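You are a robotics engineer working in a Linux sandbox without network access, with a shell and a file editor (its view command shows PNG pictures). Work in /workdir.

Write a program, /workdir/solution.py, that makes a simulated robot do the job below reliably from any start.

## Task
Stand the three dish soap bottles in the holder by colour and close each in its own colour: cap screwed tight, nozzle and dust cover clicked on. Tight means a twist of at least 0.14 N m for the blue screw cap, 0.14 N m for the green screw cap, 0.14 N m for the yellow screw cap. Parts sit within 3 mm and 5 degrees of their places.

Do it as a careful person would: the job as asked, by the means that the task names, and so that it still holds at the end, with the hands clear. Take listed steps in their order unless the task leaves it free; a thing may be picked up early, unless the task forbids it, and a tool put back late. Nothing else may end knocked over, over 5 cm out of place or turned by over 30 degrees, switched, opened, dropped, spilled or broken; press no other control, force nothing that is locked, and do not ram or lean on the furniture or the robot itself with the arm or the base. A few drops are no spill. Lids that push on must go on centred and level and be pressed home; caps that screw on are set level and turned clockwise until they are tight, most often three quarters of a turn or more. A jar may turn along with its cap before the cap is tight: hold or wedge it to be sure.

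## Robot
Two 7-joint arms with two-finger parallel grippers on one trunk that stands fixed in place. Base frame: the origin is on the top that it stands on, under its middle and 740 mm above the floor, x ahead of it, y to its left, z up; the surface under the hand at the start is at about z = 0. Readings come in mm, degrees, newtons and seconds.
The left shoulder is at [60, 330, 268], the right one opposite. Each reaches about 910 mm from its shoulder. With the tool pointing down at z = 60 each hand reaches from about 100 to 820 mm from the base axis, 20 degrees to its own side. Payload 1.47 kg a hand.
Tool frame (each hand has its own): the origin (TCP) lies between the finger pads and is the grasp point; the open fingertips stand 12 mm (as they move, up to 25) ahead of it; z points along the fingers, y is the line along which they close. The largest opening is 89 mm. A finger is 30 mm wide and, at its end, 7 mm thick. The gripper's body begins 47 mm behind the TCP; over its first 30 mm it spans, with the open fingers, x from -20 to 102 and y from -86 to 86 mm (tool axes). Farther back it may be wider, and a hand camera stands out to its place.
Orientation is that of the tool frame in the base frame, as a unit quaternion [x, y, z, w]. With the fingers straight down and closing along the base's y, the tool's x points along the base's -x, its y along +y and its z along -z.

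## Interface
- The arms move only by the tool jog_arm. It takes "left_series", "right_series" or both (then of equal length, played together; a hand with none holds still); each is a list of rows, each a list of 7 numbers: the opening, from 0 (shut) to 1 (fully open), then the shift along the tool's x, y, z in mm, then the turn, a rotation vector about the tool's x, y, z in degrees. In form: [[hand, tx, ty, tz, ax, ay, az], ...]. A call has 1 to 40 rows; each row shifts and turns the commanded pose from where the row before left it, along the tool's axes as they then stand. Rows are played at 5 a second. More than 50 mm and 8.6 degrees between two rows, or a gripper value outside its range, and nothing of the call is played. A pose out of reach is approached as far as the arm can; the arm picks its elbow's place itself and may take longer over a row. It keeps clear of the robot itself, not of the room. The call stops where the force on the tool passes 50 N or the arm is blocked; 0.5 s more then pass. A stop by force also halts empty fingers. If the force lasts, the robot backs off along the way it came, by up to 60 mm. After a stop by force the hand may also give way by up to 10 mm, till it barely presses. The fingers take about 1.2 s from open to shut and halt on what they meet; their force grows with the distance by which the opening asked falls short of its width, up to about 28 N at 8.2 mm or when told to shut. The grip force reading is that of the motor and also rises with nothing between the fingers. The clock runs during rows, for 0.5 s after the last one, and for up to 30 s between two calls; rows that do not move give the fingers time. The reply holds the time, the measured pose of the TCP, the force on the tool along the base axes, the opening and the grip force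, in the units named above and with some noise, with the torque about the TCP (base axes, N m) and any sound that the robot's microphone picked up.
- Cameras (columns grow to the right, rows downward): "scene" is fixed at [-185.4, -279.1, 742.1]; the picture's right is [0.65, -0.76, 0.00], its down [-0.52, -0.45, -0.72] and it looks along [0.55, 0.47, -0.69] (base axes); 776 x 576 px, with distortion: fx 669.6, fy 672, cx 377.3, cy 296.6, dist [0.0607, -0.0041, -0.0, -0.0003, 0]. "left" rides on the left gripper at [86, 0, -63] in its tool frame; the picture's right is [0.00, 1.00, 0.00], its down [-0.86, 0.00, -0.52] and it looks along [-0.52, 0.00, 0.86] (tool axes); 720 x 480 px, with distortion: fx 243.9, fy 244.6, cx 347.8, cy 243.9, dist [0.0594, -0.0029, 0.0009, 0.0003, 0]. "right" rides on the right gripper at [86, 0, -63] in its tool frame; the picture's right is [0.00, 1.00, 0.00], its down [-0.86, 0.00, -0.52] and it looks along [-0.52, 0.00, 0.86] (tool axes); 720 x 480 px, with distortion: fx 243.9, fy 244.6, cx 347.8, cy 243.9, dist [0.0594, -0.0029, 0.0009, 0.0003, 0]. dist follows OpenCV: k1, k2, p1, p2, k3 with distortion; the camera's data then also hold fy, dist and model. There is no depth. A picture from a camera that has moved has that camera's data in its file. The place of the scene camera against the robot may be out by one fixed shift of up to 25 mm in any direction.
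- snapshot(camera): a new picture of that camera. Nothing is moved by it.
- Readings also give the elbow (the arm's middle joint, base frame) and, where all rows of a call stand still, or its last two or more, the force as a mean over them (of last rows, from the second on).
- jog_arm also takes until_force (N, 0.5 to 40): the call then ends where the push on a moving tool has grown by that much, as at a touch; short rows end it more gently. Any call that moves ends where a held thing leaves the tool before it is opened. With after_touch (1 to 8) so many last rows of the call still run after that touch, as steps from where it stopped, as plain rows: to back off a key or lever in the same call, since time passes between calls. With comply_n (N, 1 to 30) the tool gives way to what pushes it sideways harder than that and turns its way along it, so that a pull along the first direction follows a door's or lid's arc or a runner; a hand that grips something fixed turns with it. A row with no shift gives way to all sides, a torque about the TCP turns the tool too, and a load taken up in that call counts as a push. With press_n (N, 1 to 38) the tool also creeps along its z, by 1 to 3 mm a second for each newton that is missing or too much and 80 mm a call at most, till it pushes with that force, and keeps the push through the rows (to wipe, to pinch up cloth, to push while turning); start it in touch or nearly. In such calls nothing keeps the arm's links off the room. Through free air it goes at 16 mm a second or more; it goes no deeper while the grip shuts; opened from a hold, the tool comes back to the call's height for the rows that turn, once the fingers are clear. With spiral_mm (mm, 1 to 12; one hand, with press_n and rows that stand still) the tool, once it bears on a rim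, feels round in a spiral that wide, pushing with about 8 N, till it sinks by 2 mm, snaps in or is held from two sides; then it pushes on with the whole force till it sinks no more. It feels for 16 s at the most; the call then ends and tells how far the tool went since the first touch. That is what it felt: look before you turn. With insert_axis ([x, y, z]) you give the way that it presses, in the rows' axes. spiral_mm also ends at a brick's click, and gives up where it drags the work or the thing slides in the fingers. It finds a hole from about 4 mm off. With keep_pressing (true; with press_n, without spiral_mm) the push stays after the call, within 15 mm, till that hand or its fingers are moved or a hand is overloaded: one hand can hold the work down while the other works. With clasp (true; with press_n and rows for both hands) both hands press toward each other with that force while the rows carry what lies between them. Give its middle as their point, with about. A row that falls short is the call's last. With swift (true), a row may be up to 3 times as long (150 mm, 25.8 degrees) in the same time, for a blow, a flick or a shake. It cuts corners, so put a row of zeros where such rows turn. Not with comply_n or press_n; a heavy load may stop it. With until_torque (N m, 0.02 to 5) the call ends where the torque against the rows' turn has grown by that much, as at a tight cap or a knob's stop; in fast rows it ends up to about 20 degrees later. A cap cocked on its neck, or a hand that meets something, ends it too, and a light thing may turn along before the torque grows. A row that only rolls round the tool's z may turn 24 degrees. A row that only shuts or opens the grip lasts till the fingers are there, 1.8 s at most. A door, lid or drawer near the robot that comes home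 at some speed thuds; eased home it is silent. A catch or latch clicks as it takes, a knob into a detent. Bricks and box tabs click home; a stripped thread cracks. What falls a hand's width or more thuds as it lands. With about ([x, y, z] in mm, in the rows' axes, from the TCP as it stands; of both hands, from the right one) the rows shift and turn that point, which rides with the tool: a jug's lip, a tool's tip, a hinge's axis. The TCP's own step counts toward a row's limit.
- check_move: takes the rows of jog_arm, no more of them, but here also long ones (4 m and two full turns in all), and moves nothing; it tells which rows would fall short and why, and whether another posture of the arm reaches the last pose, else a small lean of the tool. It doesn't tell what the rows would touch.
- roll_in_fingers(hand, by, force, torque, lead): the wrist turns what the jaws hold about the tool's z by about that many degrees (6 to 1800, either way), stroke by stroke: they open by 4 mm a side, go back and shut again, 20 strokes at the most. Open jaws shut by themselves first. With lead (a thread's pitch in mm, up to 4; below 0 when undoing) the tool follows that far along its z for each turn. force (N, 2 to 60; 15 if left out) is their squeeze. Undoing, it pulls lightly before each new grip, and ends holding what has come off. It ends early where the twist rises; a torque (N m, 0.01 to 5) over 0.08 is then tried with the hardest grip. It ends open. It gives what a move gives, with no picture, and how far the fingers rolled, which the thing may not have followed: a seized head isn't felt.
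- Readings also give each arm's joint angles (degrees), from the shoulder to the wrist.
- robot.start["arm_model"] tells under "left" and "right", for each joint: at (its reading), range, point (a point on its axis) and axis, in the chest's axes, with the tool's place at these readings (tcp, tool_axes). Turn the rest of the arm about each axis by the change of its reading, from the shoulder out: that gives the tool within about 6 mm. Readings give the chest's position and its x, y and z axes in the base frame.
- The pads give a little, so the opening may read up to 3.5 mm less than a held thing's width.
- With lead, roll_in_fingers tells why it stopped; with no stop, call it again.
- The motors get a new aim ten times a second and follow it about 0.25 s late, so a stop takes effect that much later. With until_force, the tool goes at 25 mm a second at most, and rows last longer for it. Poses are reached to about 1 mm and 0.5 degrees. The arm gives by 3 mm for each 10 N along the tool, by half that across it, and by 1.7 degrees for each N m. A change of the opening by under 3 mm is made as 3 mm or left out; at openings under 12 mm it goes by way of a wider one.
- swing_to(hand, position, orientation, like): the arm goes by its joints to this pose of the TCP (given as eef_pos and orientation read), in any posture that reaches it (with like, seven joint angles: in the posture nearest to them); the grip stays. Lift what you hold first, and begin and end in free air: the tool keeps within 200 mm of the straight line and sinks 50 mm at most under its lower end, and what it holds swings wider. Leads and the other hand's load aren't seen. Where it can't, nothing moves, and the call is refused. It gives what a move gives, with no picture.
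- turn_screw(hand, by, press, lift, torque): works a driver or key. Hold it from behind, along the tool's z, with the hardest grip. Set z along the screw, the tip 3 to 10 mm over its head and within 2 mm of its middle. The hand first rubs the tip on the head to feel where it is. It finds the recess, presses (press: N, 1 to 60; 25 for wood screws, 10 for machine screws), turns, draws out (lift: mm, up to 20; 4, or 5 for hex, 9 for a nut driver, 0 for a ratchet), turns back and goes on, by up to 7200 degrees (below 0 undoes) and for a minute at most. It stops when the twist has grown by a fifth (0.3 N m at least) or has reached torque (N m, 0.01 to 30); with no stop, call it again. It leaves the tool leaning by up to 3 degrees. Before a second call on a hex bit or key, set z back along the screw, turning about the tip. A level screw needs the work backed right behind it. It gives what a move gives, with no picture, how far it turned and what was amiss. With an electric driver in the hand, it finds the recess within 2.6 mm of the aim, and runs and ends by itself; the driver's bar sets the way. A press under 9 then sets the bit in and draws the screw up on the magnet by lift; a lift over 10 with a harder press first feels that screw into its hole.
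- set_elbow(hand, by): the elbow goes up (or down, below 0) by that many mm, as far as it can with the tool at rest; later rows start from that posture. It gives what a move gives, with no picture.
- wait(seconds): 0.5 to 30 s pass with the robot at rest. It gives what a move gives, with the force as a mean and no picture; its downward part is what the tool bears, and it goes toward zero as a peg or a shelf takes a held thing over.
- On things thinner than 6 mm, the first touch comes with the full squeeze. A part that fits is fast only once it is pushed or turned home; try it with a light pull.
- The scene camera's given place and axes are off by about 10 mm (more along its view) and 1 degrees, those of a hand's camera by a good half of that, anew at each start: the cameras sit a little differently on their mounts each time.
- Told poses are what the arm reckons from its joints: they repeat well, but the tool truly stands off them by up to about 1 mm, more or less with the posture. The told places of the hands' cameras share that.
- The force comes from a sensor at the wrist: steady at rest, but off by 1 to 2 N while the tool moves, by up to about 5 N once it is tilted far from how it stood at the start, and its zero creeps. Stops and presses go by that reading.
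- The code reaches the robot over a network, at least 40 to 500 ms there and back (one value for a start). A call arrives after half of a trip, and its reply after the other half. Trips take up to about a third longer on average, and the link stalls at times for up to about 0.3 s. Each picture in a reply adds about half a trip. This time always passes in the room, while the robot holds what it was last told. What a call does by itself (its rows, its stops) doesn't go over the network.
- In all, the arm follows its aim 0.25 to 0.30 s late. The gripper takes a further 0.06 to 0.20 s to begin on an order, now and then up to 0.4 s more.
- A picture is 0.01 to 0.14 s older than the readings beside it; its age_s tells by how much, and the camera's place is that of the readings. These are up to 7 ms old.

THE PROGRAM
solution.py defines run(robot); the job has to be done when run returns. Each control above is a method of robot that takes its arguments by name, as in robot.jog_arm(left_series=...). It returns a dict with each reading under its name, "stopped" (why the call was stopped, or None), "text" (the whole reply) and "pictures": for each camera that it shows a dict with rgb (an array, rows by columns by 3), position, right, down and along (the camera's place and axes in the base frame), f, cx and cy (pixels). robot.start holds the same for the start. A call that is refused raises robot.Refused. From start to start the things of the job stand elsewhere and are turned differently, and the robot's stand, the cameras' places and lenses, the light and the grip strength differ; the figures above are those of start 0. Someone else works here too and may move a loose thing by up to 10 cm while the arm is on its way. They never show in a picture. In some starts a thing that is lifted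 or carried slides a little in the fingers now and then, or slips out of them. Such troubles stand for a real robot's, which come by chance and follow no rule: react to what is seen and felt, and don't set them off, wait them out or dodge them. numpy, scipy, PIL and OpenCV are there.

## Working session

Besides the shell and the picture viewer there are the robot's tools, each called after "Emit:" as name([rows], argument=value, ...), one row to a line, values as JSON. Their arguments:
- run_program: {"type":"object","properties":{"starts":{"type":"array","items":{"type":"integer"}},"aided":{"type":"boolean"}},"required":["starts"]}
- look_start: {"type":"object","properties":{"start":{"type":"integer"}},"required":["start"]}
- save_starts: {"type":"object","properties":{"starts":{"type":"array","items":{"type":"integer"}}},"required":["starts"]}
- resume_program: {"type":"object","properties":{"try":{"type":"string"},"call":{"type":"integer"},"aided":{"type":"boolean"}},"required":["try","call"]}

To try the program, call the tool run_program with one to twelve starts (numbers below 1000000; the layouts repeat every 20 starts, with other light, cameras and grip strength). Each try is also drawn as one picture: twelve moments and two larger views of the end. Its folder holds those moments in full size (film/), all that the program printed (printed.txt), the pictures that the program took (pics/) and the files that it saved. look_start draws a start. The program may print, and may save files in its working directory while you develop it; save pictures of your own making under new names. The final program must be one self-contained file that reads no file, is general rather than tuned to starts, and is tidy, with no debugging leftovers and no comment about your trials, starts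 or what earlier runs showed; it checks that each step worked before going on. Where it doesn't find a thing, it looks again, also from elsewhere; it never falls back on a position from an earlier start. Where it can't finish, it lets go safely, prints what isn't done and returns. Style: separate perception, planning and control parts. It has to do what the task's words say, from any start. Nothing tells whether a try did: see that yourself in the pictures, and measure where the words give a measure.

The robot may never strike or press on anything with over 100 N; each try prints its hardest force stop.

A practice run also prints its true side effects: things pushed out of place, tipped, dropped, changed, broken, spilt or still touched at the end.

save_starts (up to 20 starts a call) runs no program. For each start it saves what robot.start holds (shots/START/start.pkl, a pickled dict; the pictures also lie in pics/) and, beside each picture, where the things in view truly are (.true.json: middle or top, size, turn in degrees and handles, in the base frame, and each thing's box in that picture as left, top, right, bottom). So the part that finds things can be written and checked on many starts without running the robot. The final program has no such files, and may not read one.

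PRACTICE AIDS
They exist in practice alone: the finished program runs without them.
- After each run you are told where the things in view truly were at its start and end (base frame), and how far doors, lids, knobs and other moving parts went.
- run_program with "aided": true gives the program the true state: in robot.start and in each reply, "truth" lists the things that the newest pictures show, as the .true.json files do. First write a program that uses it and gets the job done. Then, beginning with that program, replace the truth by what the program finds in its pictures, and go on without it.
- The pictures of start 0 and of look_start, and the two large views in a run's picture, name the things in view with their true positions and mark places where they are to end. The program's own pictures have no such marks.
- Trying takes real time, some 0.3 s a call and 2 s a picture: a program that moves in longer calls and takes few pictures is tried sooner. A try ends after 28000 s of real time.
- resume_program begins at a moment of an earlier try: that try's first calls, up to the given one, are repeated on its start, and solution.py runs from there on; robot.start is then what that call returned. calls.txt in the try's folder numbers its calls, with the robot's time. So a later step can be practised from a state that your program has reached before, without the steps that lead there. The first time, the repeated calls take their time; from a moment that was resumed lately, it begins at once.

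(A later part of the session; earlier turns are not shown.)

Emit:
run_program(starts=[1,2,9,11,13,17,18,19], aided=true)

```text
start 1: the program ran to its end; ended at 773 s after 307 calls; force stops 0; side effects: none; picture: runs/016_start1/film.png
truly, at the start (base frame, mm): blue dish soap bottle middle [330.0, -245.0, 69.0], turned -89.0 degrees; green dish soap bottle middle [382.0, 242.0, 69.0], turned -156.0 degrees; yellow dish soap bottle middle [417.0, 341.0, 69.0], turned -161.0 degrees; blue screw cap middle [207.0, 314.0, 18.0], turned 151.0 degrees; blue nozzle middle [249.0, -75.0, 9.0], turned -99.0 degrees; blue dust cover middle [241.0, 122.0, 13.0], turned -144.0 degrees; green screw cap middle [400.0, -181.0, 18.0], turned 3.0 degrees; green nozzle middle [126.0, 31.0, 9.0], turned -171.0 degrees; green dust cover middle [264.0, -12.0, 13.0], turned -174.0 degrees; yellow screw cap middle [309.0, 212.0, 18.0], turned -69.0 degrees; yellow nozzle middle [235.0, -133.0, 9.0], turned -176.0 degrees; yellow dust cover middle [234.0, 246.0, 13.0], turned 158.0 degrees; leaflet middle [553.0, -37.0, 133.0], turned -89.0 degrees; pump barrel middle [360.0, -335.0, 42.0], turned -90.0 degrees; ball cage middle [270.0, -335.0, 9.0], turned -90.0 degrees; gasket middle [337.0, -425.0, 19.0], turned -90.0 degrees
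truly, at the end (base frame, mm): blue dish soap bottle middle [340.0, 85.0, 77.0], turned -90.0 degrees; green dish soap bottle middle [340.0, -1.0, 77.0], turned 90.0 degrees; yellow dish soap bottle middle [340.0, -85.0, 77.0], turned 91.0 degrees; blue screw cap middle [340.0, 85.0, 148.0], turned -75.0 degrees; blue dust cover middle [340.0, 85.0, 161.0], turned -165.0 degrees; green screw cap middle [340.0, -1.0, 148.0], turned 104.0 degrees; green nozzle middle [340.0, -1.0, 161.0], turned -91.0 degrees; green dust cover middle [340.0, -1.0, 161.0], turned -74.0 degrees; yellow screw cap middle [340.0, -85.0, 148.0], turned 53.0 degrees; yellow nozzle middle [340.0, -85.0, 161.0], turned 166.0 degrees; yellow dust cover middle [340.0, -85.0, 161.0], turned -171.0 degrees; piston middle [360.0, -660.0, 38.0], turned -90.0 degrees; leaflet middle [569.0, -590.0, 133.0], turned -90.0 degrees; gasket middle [337.0, -425.0, 19.0], turned -90.0 degrees; valve ball middle [275.0, -425.0, 19.0], turned -90.0 degrees; pump barrel middle [360.0, -335.0, 42.0], turned -90.0 degrees

start 2: the program ran to its end; ended at 723 s after 341 calls; force stops 0; side effects: none; picture: runs/016_start2/film.png
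truly, at the start (base frame, mm): blue dish soap bottle middle [349.0, -120.0, 69.0], turned 119.0 degrees; green dish soap bottle middle [344.0, 210.0, 69.0], turned -45.0 degrees; yellow dish soap bottle middle [292.0, 295.0, 69.0], turned -130.0 degrees; blue nozzle middle [72.0, -123.0, 9.0], turned -18.0 degrees; blue dust cover middle [181.0, 141.0, 13.0], turned -128.0 degrees; green screw cap middle [173.0, -46.0, 18.0], turned -105.0 degrees; green nozzle middle [100.0, 123.0, 9.0], turned -1.0 degrees; green dust cover middle [121.0, 49.0, 13.0], turned -8.0 degrees; yellow screw cap middle [184.0, 201.0, 18.0], turned -33.0 degrees; yellow nozzle middle [163.0, 30.0, 9.0], turned 3.0 degrees; yellow dust cover middle [34.0, 180.0, 13.0], turned -173.0 degrees; leaflet middle [506.0, 67.0, 133.0], turned -87.0 degrees; pump barrel middle [310.0, -285.0, 42.0], turned -90.0 degrees
truly, at the end (base frame, mm): blue dish soap bottle middle [290.0, 135.0, 77.0], turned 89.0 degrees; green dish soap bottle middle [290.0, 50.0, 77.0], turned -90.0 degrees; yellow dish soap bottle middle [290.0, -35.0, 77.0], turned 89.0 degrees; blue screw cap middle [290.0, 135.0, 148.0], turned 2.0 degrees; blue nozzle middle [290.0, 135.0, 161.0], turned -49.0 degrees; blue dust cover middle [290.0, 135.0, 161.0], turned -131.0 degrees; green screw cap middle [290.0, 50.0, 148.0], turned 61.0 degrees; green nozzle middle [290.0, 50.0, 161.0], turned 31.0 degrees; green dust cover middle [290.0, 50.0, 161.0], turned 61.0 degrees; yellow screw cap middle [290.0, -35.0, 148.0], turned 156.0 degrees; yellow nozzle middle [290.0, -35.0, 161.0], turned -48.0 degrees; yellow dust cover middle [290.0, -35.0, 161.0], turned 173.0 degrees; leaflet middle [519.0, -540.0, 133.0],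 turned -90.0 degrees; piston middle [310.0, -610.0, 38.0], turned -90.0 degrees; gasket middle [287.0, -375.0, 19.0], turned -90.0 degrees; valve ball middle [225.0, -375.0, 19.0], turned -90.0 degrees
blue screw cap: it isn't where it was

start 9: the program ran to its end; ended at 105 s after 51 calls; force stops 0; side effects: none; picture: runs/016_start9/film.png
truly, at the start (base frame, mm): blue dish soap bottle middle [395.0, -202.0, 69.0], turned -133.0 degrees; green dish soap bottle middle [440.0, 266.0, 69.0], turned 178.0 degrees; yellow dish soap bottle middle [367.0, 336.0, 69.0], turned 100.0 degrees; blue screw cap middle [170.0, 293.0, 18.0], turned 40.0 degrees; blue nozzle middle [262.0, -139.0, 9.0], turned 13.0 degrees; blue dust cover middle [222.0, 51.0, 13.0], turned 5.0 degrees; green screw cap middle [347.0, -126.0, 18.0], turned -128.0 degrees; green nozzle middle [294.0, 134.0, 9.0], turned 105.0 degrees; green dust cover middle [288.0, 91.0, 13.0], turned -145.0 degrees; yellow screw cap middle [286.0, 274.0, 18.0], turned -70.0 degrees; yellow nozzle middle [275.0, -4.0, 9.0], turned 144.0 degrees; yellow dust cover middle [216.0, 125.0, 13.0], turned 25.0 degrees; pump barrel middle [410.0, -285.0, 42.0], turned -90.0 degrees; leaflet middle [590.0, 55.0, 133.0], turned -93.0 degrees; ball cage middle [320.0, -285.0, 9.0], turned -90.0 degrees; gasket middle [387.0, -375.0, 19.0], turned -90.0 degrees
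truly, at the end (base frame, mm): blue dish soap bottle middle [395.0, -203.0, 69.0], turned -132.0 degrees; green dish soap bottle middle [440.0, 266.0, 69.0], turned 178.0 degrees; yellow dish soap bottle middle [367.0, 336.0, 69.0], turned 100.0 degrees; blue screw cap middle [170.0, 293.0, 18.0], turned 40.0 degrees; blue nozzle middle [262.0, -139.0, 9.0], turned 13.0 degrees; blue dust cover middle [222.0, 51.0, 13.0], turned 5.0 degrees; green screw cap middle [347.0, -126.0, 18.0], turned -128.0 degrees; green nozzle middle [294.0, 134.0, 9.0], turned 105.0 degrees; green dust cover middle [288.0, 91.0, 13.0], turned -145.0 degrees; yellow screw cap middle [286.0, 274.0, 18.0], turned -70.0 degrees; yellow nozzle middle [275.0, -4.0, 9.0], turned 144.0 degrees; yellow dust cover middle [216.0, 125.0, 13.0], turned 25.0 degrees; ball cage middle [320.0, -285.0, 9.0], turned -90.0 degrees; pump barrel middle [410.0, -285.0, 42.0], turned -90.0 degrees; valve ball middle [325.0, -375.0, 19.0], turned -90.0 degrees; gasket middle [387.0, -375.0, 19.0], turned -90.0 degrees
blue bottle: it slipped out of the fingers

start 11: the program ran to its end; ended at 729 s after 314 calls; force stops 0; side effects: none; picture: runs/016_start11/film.png
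truly, at the start (base frame, mm): blue dish soap bottle middle [373.0, -190.0, 69.0], turned -158.0 degrees; green dish soap bottle middle [381.0, 212.0, 69.0], turned -179.0 degrees; yellow dish soap bottle middle [197.0, 312.0, 69.0], turned -65.0 degrees; blue screw cap middle [353.0, 311.0, 18.0], turned 37.0 degrees; blue nozzle middle [188.0, -116.0, 9.0], turned -150.0 degrees; blue dust cover middle [260.0, -14.0, 13.0], turned -126.0 degrees; green screw cap middle [102.0, -124.0, 18.0], turned 41.0 degrees; green nozzle middle [99.0, 88.0, 9.0], turned 157.0 degrees; green dust cover middle [192.0, -48.0, 13.0], turned -154.0 degrees; yellow screw cap middle [207.0, 117.0, 18.0], turned -93.0 degrees; yellow nozzle middle [238.0, -137.0, 9.0], turned -14.0 degrees; yellow dust cover middle [209.0, 206.0, 13.0], turned 167.0 degrees; leaflet middle [543.0, 51.0, 133.0], turned -91.0 degrees; pump barrel middle [360.0, -335.0, 42.0], turned -90.0 degrees; ball cage middle [270.0, -335.0, 9.0], turned -90.0 degrees; gasket middle [337.0, -425.0, 19.0], turned -90.0 degrees
truly, at the end (base frame, mm): blue dish soap bottle middle [340.0, 84.0, 77.0], turned -90.0 degrees; green dish soap bottle middle [340.0, 0.0, 77.0], turned 90.0 degrees; yellow dish soap bottle middle [340.0, -85.0, 77.0], turned -88.0 degrees; blue screw cap middle [340.0, 84.0, 148.0], turned -143.0 degrees; blue dust cover middle [340.0, 84.0, 161.0], turned -46.0 degrees; green screw cap middle [340.0, 0.0, 148.0], turned -168.0 degrees; green nozzle middle [340.0, 0.0, 161.0], turned -166.0 degrees; green dust cover middle [340.0, 0.0, 161.0], turned -173.0 degrees; yellow screw cap middle [340.0, -85.0, 148.0], turned 112.0 degrees; yellow nozzle middle [340.0, -85.0, 161.0],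 turned 8.0 degrees; yellow dust cover middle [340.0, -85.0, 161.0], turned -172.0 degrees; piston middle [360.0, -660.0, 38.0], turned -90.0 degrees; leaflet middle [569.0, -590.0, 133.0], turned -90.0 degrees; gasket middle [337.0, -425.0, 19.0], turned -90.0 degrees; valve ball middle [275.0, -425.0, 19.0], turned -90.0 degrees; pump barrel middle [360.0, -335.0, 42.0], turned -90.0 degrees
yellow bottle: it has shifted

start 13: the program ran to its end; ended at 706 s after 328 calls; force stops 0; side effects: none; picture: runs/016_start13/film.png
truly, at the start (base frame, mm): blue dish soap bottle middle [358.0, -251.0, 69.0], turned -105.0 degrees; green dish soap bottle middle [350.0, 172.0, 69.0], turned 79.0 degrees; yellow dish soap bottle middle [330.0, 339.0, 69.0], turned 17.0 degrees; blue screw cap middle [200.0, 279.0, 18.0], turned 136.0 degrees; blue nozzle middle [337.0, -176.0, 9.0], turned 81.0 degrees; blue dust cover middle [271.0, 41.0, 13.0], turned -97.0 degrees; green screw cap middle [124.0, -152.0, 18.0], turned -15.0 degrees; green nozzle middle [170.0, 33.0, 9.0], turned 100.0 degrees; green dust cover middle [217.0, 2.0, 13.0], turned -10.0 degrees; yellow screw cap middle [262.0, 247.0, 18.0], turned -123.0 degrees; yellow nozzle middle [227.0, -123.0, 9.0], turned 111.0 degrees; yellow dust cover middle [124.0, 232.0, 13.0], turned -120.0 degrees; leaflet middle [500.0, 34.0, 133.0], turned -93.0 degrees; pump barrel middle [360.0, -335.0, 42.0], turned -90.0 degrees; ball cage middle [270.0, -335.0, 9.0], turned -90.0 degrees; gasket middle [337.0, -425.0, 19.0], turned -90.0 degrees
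truly, at the end (base frame, mm): blue dish soap bottle middle [340.0, 84.0, 77.0], turned -90.0 degrees; yellow dish soap bottle middle [339.0, -85.0, 77.0], turned -90.0 degrees; blue screw cap middle [340.0, 84.0, 148.0], turned -31.0 degrees; blue dust cover middle [340.0, 84.0, 161.0], turned -7.0 degrees; yellow dust cover middle [339.0, -85.0, 161.0], turned -101.0 degrees; piston middle [360.0, -660.0, 38.0], turned -90.0 degrees; leaflet middle [569.0, -590.0, 133.0], turned -90.0 degrees; gasket middle [337.0, -425.0, 19.0], turned -90.0 degrees; valve ball middle [275.0, -425.0, 19.0], turned -90.0 degrees; pump barrel middle [360.0, -335.0, 42.0], turned -90.0 degrees
green screw cap: it isn't where it was

start 17: the program ran to its end; ended at 774 s after 302 calls; force stops 0; side effects: none; picture: runs/016_start17/film.png
truly, at the start (base frame, mm): blue dish soap bottle middle [404.0, -245.0, 69.0], turned 160.0 degrees; green dish soap bottle middle [307.0, 258.0, 69.0], turned 41.0 degrees; yellow dish soap bottle middle [389.0, 262.0, 69.0], turned -6.0 degrees; blue screw cap middle [332.0, 325.0, 18.0], turned -168.0 degrees; blue nozzle middle [243.0, -105.0, 9.0], turned -63.0 degrees; blue dust cover middle [264.0, 100.0, 13.0], turned -101.0 degrees; green screw cap middle [292.0, -276.0, 18.0], turned -16.0 degrees; green nozzle middle [211.0, 37.0, 9.0], turned -153.0 degrees; green dust cover middle [409.0, -72.0, 13.0], turned -106.0 degrees; yellow screw cap middle [254.0, 152.0, 18.0], turned -12.0 degrees; yellow nozzle middle [224.0, -47.0, 9.0], turned 172.0 degrees; yellow dust cover middle [189.0, 209.0, 13.0], turned 178.0 degrees; leaflet middle [556.0, 76.0, 133.0], turned -95.0 degrees; pump barrel middle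 [360.0, -335.0, 42.0], turned -90.0 degrees; ball cage middle [270.0, -335.0, 9.0], turned -90.0 degrees; gasket middle [337.0, -425.0, 19.0], turned -90.0 degrees
truly, at the end (base frame, mm): blue dish soap bottle middle [340.0, 86.0, 77.0], turned -90.0 degrees; green dish soap bottle middle [340.0, 0.0, 77.0], turned 90.0 degrees; yellow dish soap bottle middle [340.0, -85.0, 77.0], turned 89.0 degrees; blue screw cap middle [340.0, 86.0, 148.0], turned 5.0 degrees; blue nozzle middle [340.0, 86.0, 161.0], turned -43.0 degrees; blue dust cover middle [340.0, 86.0, 161.0], turned 178.0 degrees; green screw cap middle [340.0, 0.0, 148.0], turned -176.0 degrees; green nozzle middle [340.0, 0.0, 161.0], turned -133.0 degrees; green dust cover middle [340.0, 0.0, 161.0], turned -43.0 degrees; yellow screw cap middle [340.0, -85.0, 148.0], turned 158.0 degrees; yellow nozzle middle [340.0, -85.0, 161.0], turned 151.0 degrees; yellow dust cover middle [340.0, -85.0, 161.0], turned 178.0 degrees; piston middle [360.0, -660.0, 38.0], turned -90.0 degrees; leaflet middle [569.0, -590.0, 133.0], turned -90.0 degrees; gasket middle [337.0, -425.0, 19.0], turned -90.0 degrees; valve ball middle [275.0, -425.0, 19.0], turned -90.0 degrees

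start 18: the program ran to its end; ended at 164 s after 89 calls; force stops 0; side effects: none; picture: runs/016_start18/film.png
truly, at the start (base frame, mm): blue dish soap bottle middle [403.0, -222.0, 69.0], turned 128.0 degrees; green dish soap bottle middle [378.0, 221.0, 69.0], turned -98.0 degrees; yellow dish soap bottle middle [315.0, 290.0, 69.0], turned -88.0 degrees; blue screw cap middle [62.0, 211.0, 18.0], turned -164.0 degrees; blue nozzle middle [241.0, -147.0, 9.0], turned 179.0 degrees; blue dust cover middle [153.0, -1.0, 13.0], turned -149.0 degrees; green screw cap middle [271.0, -243.0, 18.0], turned 94.0 degrees; green nozzle middle [214.0, 160.0, 9.0], turned -160.0 degrees; green dust cover middle [254.0, 24.0, 13.0], turned -67.0 degrees; yellow screw cap middle [255.0, 95.0, 18.0], turned -54.0 degrees; yellow nozzle middle [206.0, 26.0, 9.0], turned 109.0 degrees; yellow dust cover middle [250.0, 271.0, 13.0], turned 38.0 degrees; leaflet middle [576.0, 7.0, 133.0], turned -91.0 degrees; pump barrel middle [360.0, -335.0, 42.0], turned -90.0 degrees; ball cage middle [270.0, -335.0, 9.0], turned -90.0 degrees; gasket middle [337.0, -425.0, 19.0], turned -90.0 degrees
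truly, at the end (base frame, mm): blue dish soap bottle middle [339.0, 84.0, 77.0], turned -90.0 degrees; green dish soap bottle middle [341.0, 0.0, 77.0], turned -91.0 degrees; yellow dish soap bottle middle [315.0, 290.0, 69.0], turned -90.0 degrees; blue screw cap middle [62.0, 211.0, 18.0], turned -164.0 degrees; blue nozzle middle [241.0, -147.0, 9.0], turned 179.0 degrees; blue dust cover middle [153.0, -1.0, 13.0], turned -149.0 degrees; green screw cap middle [271.0, -243.0, 18.0], turned 94.0 degrees; green nozzle middle [214.0, 160.0, 9.0], turned -160.0 degrees; green dust cover middle [254.0, 24.0, 13.0], turned -67.0 degrees; yellow screw cap middle [255.0, 95.0, 18.0], turned -54.0 degrees; yellow nozzle middle [206.0, 26.0, 9.0], turned 109.0 degrees; yellow dust cover middle [250.0, 271.0, 13.0], turned 38.0 degrees; piston middle [360.0, -660.0, 38.0], turned -90.0 degrees; leaflet middle [569.0, -590.0, 133.0], turned -90.0 degrees; gasket middle [337.0, -425.0, 19.0], turned -90.0 degrees; valve ball middle [275.0, -425.0, 19.0], turned -90.0 degrees
yellow bottle: it slipped out of the fingers

start 19: the program crashed; ended at 693 s after 286 calls; force stops 0; side effects: pp yellow cover is still touched; picture: runs/016_start19/film.png
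truly, at the start (base frame, mm): blue dish soap bottle middle [503.0, -157.0, 69.0], turned 69.0 degrees; green dish soap bottle middle [336.0, 201.0, 69.0], turned -85.0 degrees; yellow dish soap bottle middle [359.0, 316.0, 69.0], turned 7.0 degrees; blue screw cap middle [264.0, 312.0, 18.0], turned 149.0 degrees; blue nozzle middle [233.0, -200.0, 9.0], turned 16.0 degrees; blue dust cover middle [265.0, -16.0, 13.0], turned -72.0 degrees; green screw cap middle [286.0, -205.0, 18.0], turned 146.0 degrees; green nozzle middle [209.0, 74.0, 9.0], turned -128.0 degrees; green dust cover middle [165.0, 9.0, 13.0], turned -74.0 degrees; yellow screw cap middle [218.0, 183.0, 18.0], turned 121.0 degrees; yellow nozzle middle [159.0, -38.0, 9.0], turned -7.0 degrees; yellow dust cover middle [169.0, 301.0, 13.0], turned 175.0 degrees; leaflet middle [538.0, 116.0, 133.0], turned -95.0 degrees; pump barrel middle [360.0, -335.0, 42.0], turned -90.0 degrees; ball cage middle [270.0, -335.0, 9.0], turned -90.0 degrees; gasket middle [337.0, -425.0, 19.0], turned -90.0 degrees
truly, at the end (base frame, mm): blue dish soap bottle middle [340.0, 85.0, 77.0], turned -90.0 degrees; green dish soap bottle middle [340.0, 0.0, 77.0], turned 90.0 degrees; blue screw cap middle [340.0, 85.0, 148.0], turned -37.0 degrees; blue nozzle middle [340.0, 85.0, 161.0], turned 66.0 degrees; blue dust cover middle [340.0, 85.0, 161.0], turned 18.0 degrees; green screw cap middle [340.0, 0.0, 148.0], turned -52.0 degrees; green nozzle middle [340.0, 0.0, 161.0], turned -107.0 degrees; green dust cover middle [340.0, 0.0, 161.0], turned -6.0 degrees; yellow screw cap middle [340.0, -85.0, 148.0], turned -41.0 degrees; yellow nozzle middle [340.0, -85.0, 161.0], turned -8.0 degrees; yellow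 dust cover middle [278.0, 267.0, 202.0], turned -127.0 degrees; leaflet middle [538.0, 116.0, 133.0], turned -95.0 degrees
cap: it isn't where it was
yellow dust cover: the right arm didn't get through
yellow dust cover: the right arm didn't get through
yellow dust cover: the right arm didn't get through
Traceback (most recent call last):
  File "solution.py", line 1062, in work
    self.recover()
    ~~~~~~~~~~~~^^
  File "solution.py", line 1054, in recover
    self.put_down(arm)
    ~~~~~~~~~~~~~^^^^^
  File "solution.py", line 958, in put_down
    self.carry(arm, at_height(pose, pose.position[2] + 20))
    ~~~~~~~~~~^^^^^^^^^^^^^^^^^^^^^^^^^^^^^^^^^^^^^^^^^^^^^
  File "solution.py", line 948, in carry
    arm.follow(*poses, at_height(goal, height), goal)
    ~~~~~~~~~~^^^^^^^^^^^^^^^^^^^^^^^^^^^^^^^^^^^^^^^
  File "solution.py", line 713, in follow
    self.arrive(poses[-1], self.jog(self.rows_along(poses, 45) + self.rest_rows(1)))
    ~~~~~~~~~~~^^^^^^^^^^^^^^^^^^^^^^^^^^^^^^^^^^^^^^^^^^^^^^^^^^^^^^^^^^^^^^^^^^^^^
  File "solution.py", line 720, in arrive
    raise Setback(f"the {self.side} arm didn't get through")
<run_path>.Setback: the right arm didn't get through

During handling of the above exception, another exception occurred:

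Traceback (most recent call last):
  File "solution.py", line 1112, in run
    try: _run(SPY)
         ~~~~^^^^^
  File "solution.py", line 1076, in run
    Job(robot).work()
    ~~~~~~~~~~~~~~~^^
  File "solution.py", line 1070, in work
    self.look_out(min(SIDES, key=lambda s: s in self.parked), LOOKOUTS[1]); return  # dev
    ~~~~~~~~~~~~~^^^^^^^^^^^^^^^^^^^^^^^^^^^^^^^^^^^^^^^^^^^^^^^^^^^^^^^^^
  File "solution.py", line 832, in look_out
    self.travel(arm, Pose(np.array([x, y * arm.sign, CLEAR_HEIGHT], float), yaw * arm.sign, 0))
    ~~~~~~~~~~~^^^^^^^^^^^^^^^^^^^^^^^^^^^^^^^^^^^^^^^^^^^^^^^^^^^^^^^^^^^^^^^^^^^^^^^^^^^^^^^^
  File "solution.py", line 813, in travel
    arm.follow(*self.way_up(arm, CLEAR_HEIGHT))
    ~~~~~~~~~~^^^^^^^^^^^^^^^^^^^^^^^^^^^^^^^^^
  File "solution.py", line 713, in follow
    self.arrive(poses[-1], self.jog(self.rows_along(poses, 45) + self.rest_rows(1)))
    ~~~~~~~~~~~^^^^^^^^^^^^^^^^^^^^^^^^^^^^^^^^^^^^^^^^^^^^^^^^^^^^^^^^^^^^^^^^^^^^^
  File "solution.py", line 720, in arrive
    raise Setback(f"the {self.side} arm didn't get through")
<run_path>.Setback: the right arm didn't get through
```

```bash
cd /workdir && ls && wc -l src/*.py dev/*.py && cat build.sh && cat dev/lg.sh && cat src/a_head.py
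```

```text
__pycache__
build.sh
dev
pics
runs
shots
solution.py
src
start0
tmp
tools_mont.py
  133 src/a_head.py
  380 src/b_perception.py
  114 src/c_planning.py
  139 src/d_arm.py
  310 src/e_job.py
   38 dev/ba.py
   35 dev/cam.py
  110 dev/core.py
   39 dev/debug.py
   40 dev/lib0.py
   53 dev/lib1.py
   30 dev/off.py
   36 dev/reach_job.py
   14 dev/survey_job.py
   18 dev/t1.py
   35 dev/t2.py
   15 dev/util.py
 1539 total
#!/bin/bash
cd /workdir
if [ "$1" = final ]; then cat src/[a-e]_*.py | grep -v '# dev$' > solution.py; else cat src/[a-e]_*.py dev/debug.py > solution.py; fi
python3 -m py_compile solution.py && wc -l solution.py
#!/bin/bash
# short log: everything but plain calls
grep -vE '^[0-9]+ (jog_|check|snap (left|right) $)' $1/log.txt | sed -e 's/np.float64//g; s/array//g; s/Grasp(side=//; s/position=//; s/  */ /g' -e 's/\([0-9]\.[0-9][0-9]\)[0-9]*/\1/g' | cut -c1-${2:-170}
"""Stand three dish soap bottles in their holder and close each with cap, nozzle and dust cover.

Lengths are in mm, angles in degrees, forces in N, and places in the robot's base frame.
"""
from collections import namedtuple
from functools import cache, cached_property
from itertools import permutations, product

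import cv2
import numpy as np
from scipy.optimize import least_squares
from scipy.spatial import cKDTree
from scipy.spatial.transform import Rotation


# ---------------------------------------------------------------------------------------------
# Shapes of the things and of the hand
# ---------------------------------------------------------------------------------------------

def turn(axis, degrees):
    return Rotation.from_euler(axis, degrees, degrees=True).as_matrix()


def wrap(degrees, period=360.0):
    return (degrees + period / 2) % period - period / 2


def block(xs, ys, zs):
    return np.stack(np.meshgrid(xs, ys, zs, indexing="ij"), -1).reshape(-1, 3).astype(float)


def rings(*profile, stretch=1.0, squareness=2.0):
    """Points of a body made of level rings, each given as (radius, height)."""
    angles = np.linspace(0, 2 * np.pi, 32, endpoint=False)
    unit = np.stack([np.cos(angles), np.sin(angles)], 1)
    unit = np.sign(unit) * np.abs(unit) ** (2 / squareness) * [stretch, 1]
    return np.concatenate([np.c_[r * unit, np.full(len(unit), z)] for r, z in profile])


def column(radius, low, high, **form):
    return rings(*[(radius, z) for z in np.linspace(low, high, int((high - low) / 10) + 2)], **form)


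COLOURS = ("blue", "green", "yellow")
SIDES = {"left": 1, "right": -1}

# The parts in the order of assembly. "grip" is the height over its foot at which the pads hold a
# part, and "seat" is the height of its foot in the finished assembly.
Part = namedtuple("Part", "name width height grip seat")
PARTS = {
    "bottle": Part("bottle", 36, 138, 96, 8),
    "cap": Part("screw cap", 31, 36, 17, 130),
    "nozzle": Part("nozzle", 17, 17, 16, 152),
    "cover": Part("dust cover", 26, 25, 19.5, 149),
}
BOTTLE_LENGTH = 56
POCKET_PITCH = 84.5

# The coloured part of each thing as convex pieces, with the origin under its middle.
SHAPES = {
    "holder": [block((-30, 30), (-125, 125), (1.3, 40)), block((-30, 30), (-140, 140), (1.3, 8))],
    "bottle": [rings((16.3, 3), (17.0, 6), (17.0, 100), stretch=1.59, squareness=4.5)],
    "cap": [rings((15.2, 0.6), (15.2, 18)), rings((11, 10), (11, 21.5)),
            rings((5.1, 10), (5.1, 35.5))],
    "nozzle": [rings((8.3, 0.6), (8.3, 17))],
    "cover": [rings((12.2, 0.2), (12.2, 24.4))],
}

# Points all over each thing, which the hand has to keep clear of.
BODIES = {
    "holder": np.r_[block(np.linspace(-30, 30, 11), np.linspace(-125, 125, 41), (0, 13, 27, 40)),
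                    block(np.linspace(-30, 30, 11), (-140, -132, 132, 140), (0, 10))],
    "bottle": np.r_[column(18, 0, 112, stretch=1.56, squareness=4.5), column(14, 120, 138)],
    "cap": np.r_[column(15.5, 0, 18), column(11, 21, 22), column(5, 28, 36)],
    "nozzle": column(8.5, 0, 17),
    "cover": column(13, 0, 25),
}

FULL_OPENING = 88.8
WRIST_BLOCKS = [((-38, 38), (-52, 52), (-150, -77)), ((-46, 46), (-46, 46), (-330, -150)),
                ((20, 108), (-25, 25), (-150, -47))]


def tip_reach(opening):
    """How far the fingertips stand ahead of the TCP; the fingers swing on 55 mm links."""
    return np.sqrt(55.0 ** 2 - (opening / 2 - 9.0) ** 2) - 30.3


def hand_blocks(opening):
    """The gripper's front and its fingers as boxes (x, y and z ranges) in the tool frame."""
    tip, half = tip_reach(opening), opening / 2
    blocks = [((-22, 22), (-50, 50), (-150, -47))]
    for s in (-1, 1):
        blocks += [((-15, 15), (s * half, s * (half + 8)), (tip - 62, tip)),
                   ((-15, 15), (s * half, s * (half + 14)), (tip - 62, tip - 20)),
                   ((-18, 18), (s * half, s * (half + 26)), (-80, tip - 45)),
                   ((-18, 18), (s * half, s * (half + 42)), (-110, -47))]
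    return blocks


def tool_axes(yaw, lean=0.0):
    """Fingers down; at yaw 0 the camera is on the robot's side, and a lean over 0 raises it."""
    return turn("z", yaw) @ np.diag([-1.0, 1.0, -1.0]) @ turn("y", lean)


class Thing:
    def __init__(self, kind, colour, position, axes=np.eye(3)):
        self.kind, self.colour = kind, colour
        self.position, self.axes = np.array(position, float), axes

    @property
    def yaw(self):
        return np.degrees(np.arctan2(-self.axes[0, 1], self.axes[1, 1]))

    @property
    def is_round(self):
        return self.kind != "bottle" and abs(self.axes[2, 2]) > 0.9

    def place(self, points):
        return np.asarray(points, float) @ self.axes.T + self.position

    def pieces(self):
        return [self.place(piece) for piece in SHAPES[self.kind]]

    def body(self):
        return self.place(BODIES[self.kind])

    def carried(self, position=np.zeros(3), axes=np.eye(3)):
        """This thing, given in a frame with that pose, in the outer frame."""
        return Thing(self.kind, self.colour, position + axes @ self.position, axes @ self.axes)

    def relative_to(self, position, axes):
        return self.carried(-axes.T @ position, axes.T)
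```

```bash
cd /workdir && cat src/e_job.py
```

```text
ATTEMPTS = 6

# Where the hands look from, as x, y towards the hand's own side, and yaw.
LOOKOUTS = [(380, 230, 180), (230, 110, 180), (300, 90, 0)]
MORE_LOOKOUTS = [(420, 60, 180), (330, 330, 270), (400, 330, 90), (260, 0, 90)]
# Where they look at the holder from, as the offset from its middle and yaw.
HOLDER_LOOKOUTS = [((-90, 0, 190), 0), ((0, -60, 165), 90), ((0, 0, 115), 90), ((0, 0, 165), 180),
                   ((0, 60, 165), 270)]

# Heights of a part's foot: where it bears on the rim of its place, and below which it has found
# the way in. Then the force to feel with, and the spacing of the spots that are tried.
Entry = namedtuple("Entry", "rim inside force spacing")
ENTRIES = {
    "bottle": Entry(40, 25, 7, 3.0),
    "cap": Entry(138, 136.6, 3, 2.0),
    "nozzle": Entry(166, 163.8, 3, 1.8),
    "cover": Entry(169, 150.8, 3, 1.8),
}


class Job:
    def __init__(self, robot):
        self.robot = robot
        self.arms = {side: Arm(robot, side) for side in SIDES}
        self.shoulders = {side: arm.shoulder for side, arm in self.arms.items()}
        self.holders, self.pockets = {}, {}
        self.loose, self.fitted = {}, {}
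        self.clutter = np.zeros((0, 2))
        self.parked = set()

    def others(self, thing=None):
        known = [*self.holders.values()][:1] + [*self.loose.values(), *self.fitted.values()]
        return [other for other in known if other is not thing]

    # ----- Getting about -----

    def way_up(self, arm, height):
        """Poses that lead from the table up to a height, clear of the robot's own body."""
        poses = [at_height(arm.aim, max(arm.aim.position[2], 90))]
        return poses + [at_height(staging(arm.aim, self.shoulders), max(height, poses[0].position[2]))]

    def travel(self, arm, pose):
        """Takes an empty hand over everything to a pose in the clear."""
        if arm.aim.position[2] < CLEAR_HEIGHT - 5:
            arm.follow(*self.way_up(arm, CLEAR_HEIGHT))
        arm.swing(pose)

    def park(self, arm):
        if arm.side not in self.parked:
            self.travel(arm, Pose(np.array([340.0, 600 * arm.sign, 380]), 180, 0))
            self.parked.add(arm.side)

    def use(self, side):
        """Gives that arm the table to itself."""
        for other in self.arms.values():
            if other.side != side:
                self.park(other)
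        self.parked.discard(side)
        return self.arms[side]

    def look_out(self, side, lookout):
        x, y, yaw = lookout
        arm = self.use(side)
        self.travel(arm, Pose(np.array([x, y * arm.sign, CLEAR_HEIGHT], float), yaw * arm.sign, 0))
        return arm.look()

    # ----- Getting to know the table -----

    def survey(self):
        views = [view for side in SIDES for view in self.measure_holder(side)]
        self.pockets = read_labels(views, self.holders["left"])
        self.recognise(views, product(PARTS, COLOURS))
        self.clutter = find_clutter(views, self.others())

    def measure_holder(self, side):
        """Finds the holder with one hand and calibrates that hand's camera on it."""
        arm = self.arms[side]
        views = [self.look_out(side, lookout) for lookout in LOOKOUTS[:-1]]
        for lookout in LOOKOUTS[-1:] + MORE_LOOKOUTS:
            views.append(self.look_out(side, lookout))
            holder = find_holder(views[-1])
            if holder is None:
                continue
            for (x, y, z), yaw in HOLDER_LOOKOUTS:
                pose = Pose(holder.place((x, y * arm.sign, z)), holder.yaw + yaw * arm.sign, 0)
                arm.follow(at_height(arm.aim, max(arm.aim.position[2], 165)),
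                           at_height(pose, max(z, 165)), pose)
                views.append(arm.look())
            quality = calibrate(arm.camera, views, holder)
            log("calib", side, quality, holder.position, holder.yaw, arm.camera.error.round(2).tolist())  # dev
            if quality > 0.7:
                self.holders[side] = holder
                return views
        raise Setback("the holder wasn't found")

    def recognise(self, views, wanted):
        """Enters the wanted things where the views show them, the clearest first."""
        matches = sorted((find_thing(views, *name) for name in wanted), key=lambda match: -match[0])
        for weight, thing in matches:
            log("recognise", round(weight, 1), thing and (thing.kind, thing.colour, thing.position, round(thing.yaw)))  # dev
            if weight > 1.1 and all(np.linalg.norm(thing.position - other.position) > 12
                                    for other in self.loose.values()):
                self.loose[thing.kind, thing.colour] = thing

    def locate(self, name):
        """The loose thing's place; if that isn't known, both hands look for it."""
        views = []
        sides = sorted(SIDES, key=lambda side: side in self.parked)
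        for lookouts, side in product((LOOKOUTS, MORE_LOOKOUTS), sides):
            if name not in self.loose:
                views += [self.look_out(side, lookout) for lookout in lookouts]
                self.recognise(views, [name])
        if name not in self.loose:
            raise Setback("it is nowhere in sight")
        return self.loose[name]

    def confirm(self, view, thing):
        """Corrects the thing's place by a close view, and tells how far that moved it."""
        seen = refine([view], thing.carried(), (12, 6, 3, 2), 4.0)
        in_sight, share = agreement(view, seen)
        shift = np.linalg.norm(seen.position - thing.position)
        log("confirm", thing.kind, thing.colour, "sight %.2f share %.2f" % (in_sight, share), thing.position, seen.position, "yaw %.1f %.1f" % (thing.yaw, seen.yaw))  # dev
        if share < 0.55 or shift > 7:
            del self.loose[thing.kind, thing.colour]
            raise Setback("it isn't where it was")
        if thing.kind != "bottle" or shift > 3:
            thing.position, thing.axes = seen.position, seen.axes
        return shift

    # ----- Picking up and putting down -----

    def approach(self, thing):
        """Brings the hand that can best take the thing over it."""
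        grasps = rank_grasps(ways_to_take(thing), self.others(thing), self.clutter, self.shoulders)
        over = thing.body()[:, 2].max() + 50
        for grasp in [grasp for grasp in grasps if grasp.clearance > 0][:12]:
            log("grasp", grasp)  # dev
            arm = self.use(grasp.side)
            try:
                self.travel(arm, staging(grasp.pose, self.shoulders))
            except Setback:
                continue
            if arm.can_reach([at_height(grasp.pose, over), grasp.pose]):
                arm.grip = grasp.opening / FULL_OPENING
                arm.follow(at_height(grasp.pose, over))
                return arm, grasp
        raise Setback("no hand can get at it")

    def pick(self, thing):
        arm, grasp = self.approach(thing)
        offset = grasp.pose.position - thing.position
        self.confirm(arm.look(), thing)
        arm.move(np.r_[(thing.position + offset)[:2], arm.aim.position[2] - 12])
        if arm.lower(grasp.pose.position[2], 5):
            del self.loose[thing.kind, thing.colour]
            raise Setback("the fingers met something")
        if self.confirm(arm.look(), thing) > 3:
            raise Setback("it has shifted")
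        arm.set_opening(0)
        del self.loose[thing.kind, thing.colour]
        held = thing.relative_to(arm.position, arm.axes)
        held.position[1] = 0
        width = np.ptp(held.body()[:, 1])
        log("held", held.position, width, arm.opening)  # dev
        if not -5 < arm.opening - width < 3:
            arm.release(grasp.opening)
            raise Setback("the grip missed it")
        arm.held = held
        log("in hand", measure_held(arm.look(), held))  # dev
        return arm

    def carry(self, arm, goal):
        """Takes the held thing over everything on the table to a pose."""
        below = -arm.held.carried(axes=tool_axes(0, arm.aim.lean)).body()[:, 2].min()
        height = below + max([other.body()[:, 2].max() for other in self.others()]) + 25
        height = max(height, goal.position[2])
        poses = self.way_up(arm, height)
        if poses[-1].position[0] > goal.position[0]:
            poses.append(poses[-1]._replace(position=np.r_[goal.position[0], poses[-1].position[1:]]))
        arm.follow(*poses, at_height(goal, height), goal)

    def put_down(self, arm):
        """Stands the held thing on a free spot."""
        held, lean = arm.held, arm.aim.lean
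        spot = free_spot(arm.aim.position, self.others(), self.clutter, self.shoulders, arm.side)
        ways = [(Pose(spot - tool_axes(yaw, lean) @ held.position, yaw, lean), arm.opening + 18,
                 abs(wrap(yaw - arm.aim.yaw)) / 30) for yaw in range(0, 360, 15)]
        grasps = rank_grasps(ways, self.others(), self.clutter, self.shoulders)
        pose = next(grasp.pose for grasp in grasps if grasp.side == arm.side)
        self.carry(arm, at_height(pose, pose.position[2] + 20))
        arm.lower(pose.position[2] - 5, 4, 3)
        thing = held.carried(arm.position, arm.axes)
        arm.release(arm.opening + 18)
        self.loose[held.kind, held.colour] = Thing(held.kind, held.colour,
                                                   np.r_[thing.position[:2], 0], turn("z", thing.yaw))

    def clear_the_way(self):
        """Moves small parts that would be hard to get at once the bottles stand in the holder."""
        bottles = [self.place_of("left", kind, colour) for kind in PARTS for colour in COLOURS]
        for thing in [thing for thing in self.loose.values() if thing.kind != "bottle"]:
            costs = [rank_grasps(ways_to_take(thing), [self.holders["left"]] + extra, self.clutter,
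                                 self.shoulders)[0].cost for extra in ([], bottles)]
            log("way", thing.kind, thing.colour, np.array(costs))  # dev
            if costs[1] > costs[0] + 25:
                arm = self.pick(thing)
                self.fitted = dict(enumerate(bottles))
                self.put_down(arm)
                self.fitted = {}

    # ----- Assembling -----

    def place_of(self, side, kind, colour):
        holder = self.holders[side]
        return Thing(kind, colour, holder.place((0, self.pockets[colour], PARTS[kind].seat)),
                     turn("z", holder.yaw + 90))

    def over_place(self, arm, place, height):
        """The pose that holds the part with its foot at that height over its place."""
        yaw = self.holders[arm.side].yaw + 90 * arm.sign
        if place.kind == "bottle" and abs(arm.held.axes[0, 0]) < 0.7:
            yaw += 90 * arm.sign
        return Pose(np.r_[place.position[:2], height] - tool_axes(yaw) @ arm.held.position, yaw, 0)

    def feel_in(self, arm, place):
        """Taps round the place with the held part until the part finds its way in."""
        entry, foot = ENTRIES[place.kind], arm.held.position[2]
        start = self.over_place(arm, place, entry.rim + 5).position
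        for offset in search_pattern(entry.spacing, 2):
            arm.move(start + np.r_[offset, 0])
            arm.lower(foot + place.position[2] - 4, entry.force, 4 if place.kind == "bottle" else 2)
            log("tap", place.kind, offset, "foot %.1f" % (arm.position[2] - foot), "off", (arm.position - start)[:2])  # dev
            if arm.position[2] - foot < entry.inside:
                return
            arm.rise(start[2])
        raise Setback("it didn't find its way in")

    def screw_on(self, arm):
        arm.held = None
        for _ in range(4):
            arm.readings = self.robot.roll_in_fingers(hand=arm.side, by=720, force=25, torque=0.2,
                                                      lead=3)
            arm.adopt_readings()
            if "twist at the wrist rose" in arm.readings["text"]:
                return
        raise Setback("it doesn't get tight")

    def press_top(self, arm, place, force):
        """Presses on the part with the shut fingertips and tells how far it stands too high."""
        top = place.position[2] + PARTS[place.kind].height + tip_reach(0)
        arm.rise(top + 14)
        arm.set_opening(0)
        arm.move(np.r_[place.position[:2], top + 6])
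        arm.lower(top - 14, force, 1.5)
        excess = arm.position[2] - top
        log("top", place.kind, place.colour, "%.1f" % excess)  # dev
        return excess

    def install(self, kind, colour):
        arm = self.pick(self.locate((kind, colour)))
        if abs(arm.aim.lean) > 2:
            self.put_down(arm)
            arm = self.pick(self.locate((kind, colour)))
        place = self.place_of(arm.side, kind, colour)
        self.carry(arm, self.over_place(arm, place, ENTRIES[kind].rim + 28))
        view = arm.look()
        log("in hand", measure_held(view, arm.held))  # dev
        if kind in ("nozzle", "cover"):
            cap = refine([view], self.place_of(arm.side, "cap", colour), (8, 4, 2, 2), 3.0)
            log("cap at", (cap.position - place.position)[:2], agreement(view, cap))  # dev
            place.position[:2] = cap.position[:2]
        self.feel_in(arm, place)
        if kind == "cap":
            self.screw_on(arm)
        else:
            if kind != "bottle":
                arm.lower(arm.held.position[2] + place.position[2] - 10, 14, 1.5)
                log("pushed %.1f" % (arm.position[2] - arm.held.position[2]))  # dev
            arm.release(arm.opening + 16)
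        if abs(self.press_top(arm, place, 6 if kind in ("bottle", "cap") else 24)) > 2:
            raise Setback("it doesn't sit right")
        self.fitted[kind, colour] = place

    def recover(self):
        for arm in self.arms.values():
            if arm.held:
                self.put_down(arm)

    def work(self):
        self.survey()
        self.clear_the_way()
        for kind, colour in product(PARTS, COLOURS):
            for _ in range(ATTEMPTS):
                try:
                    self.recover()
                    log("=====", kind, colour)  # dev
                    self.install(kind, colour)
                    break
                except Setback as setback:
                    print(f"{colour} {PARTS[kind].name}: {setback}")
                    log("SETBACK", kind, colour, setback)  # dev
                    if "slipped" in str(setback) or "sit right" in str(setback) or _ > 1:  # dev
                        self.look_out(min(SIDES, key=lambda s: s in self.parked), LOOKOUTS[1]); return  # dev
        for arm in self.arms.values():
            self.park(arm)


def run(robot):
    Job(robot).work()
```

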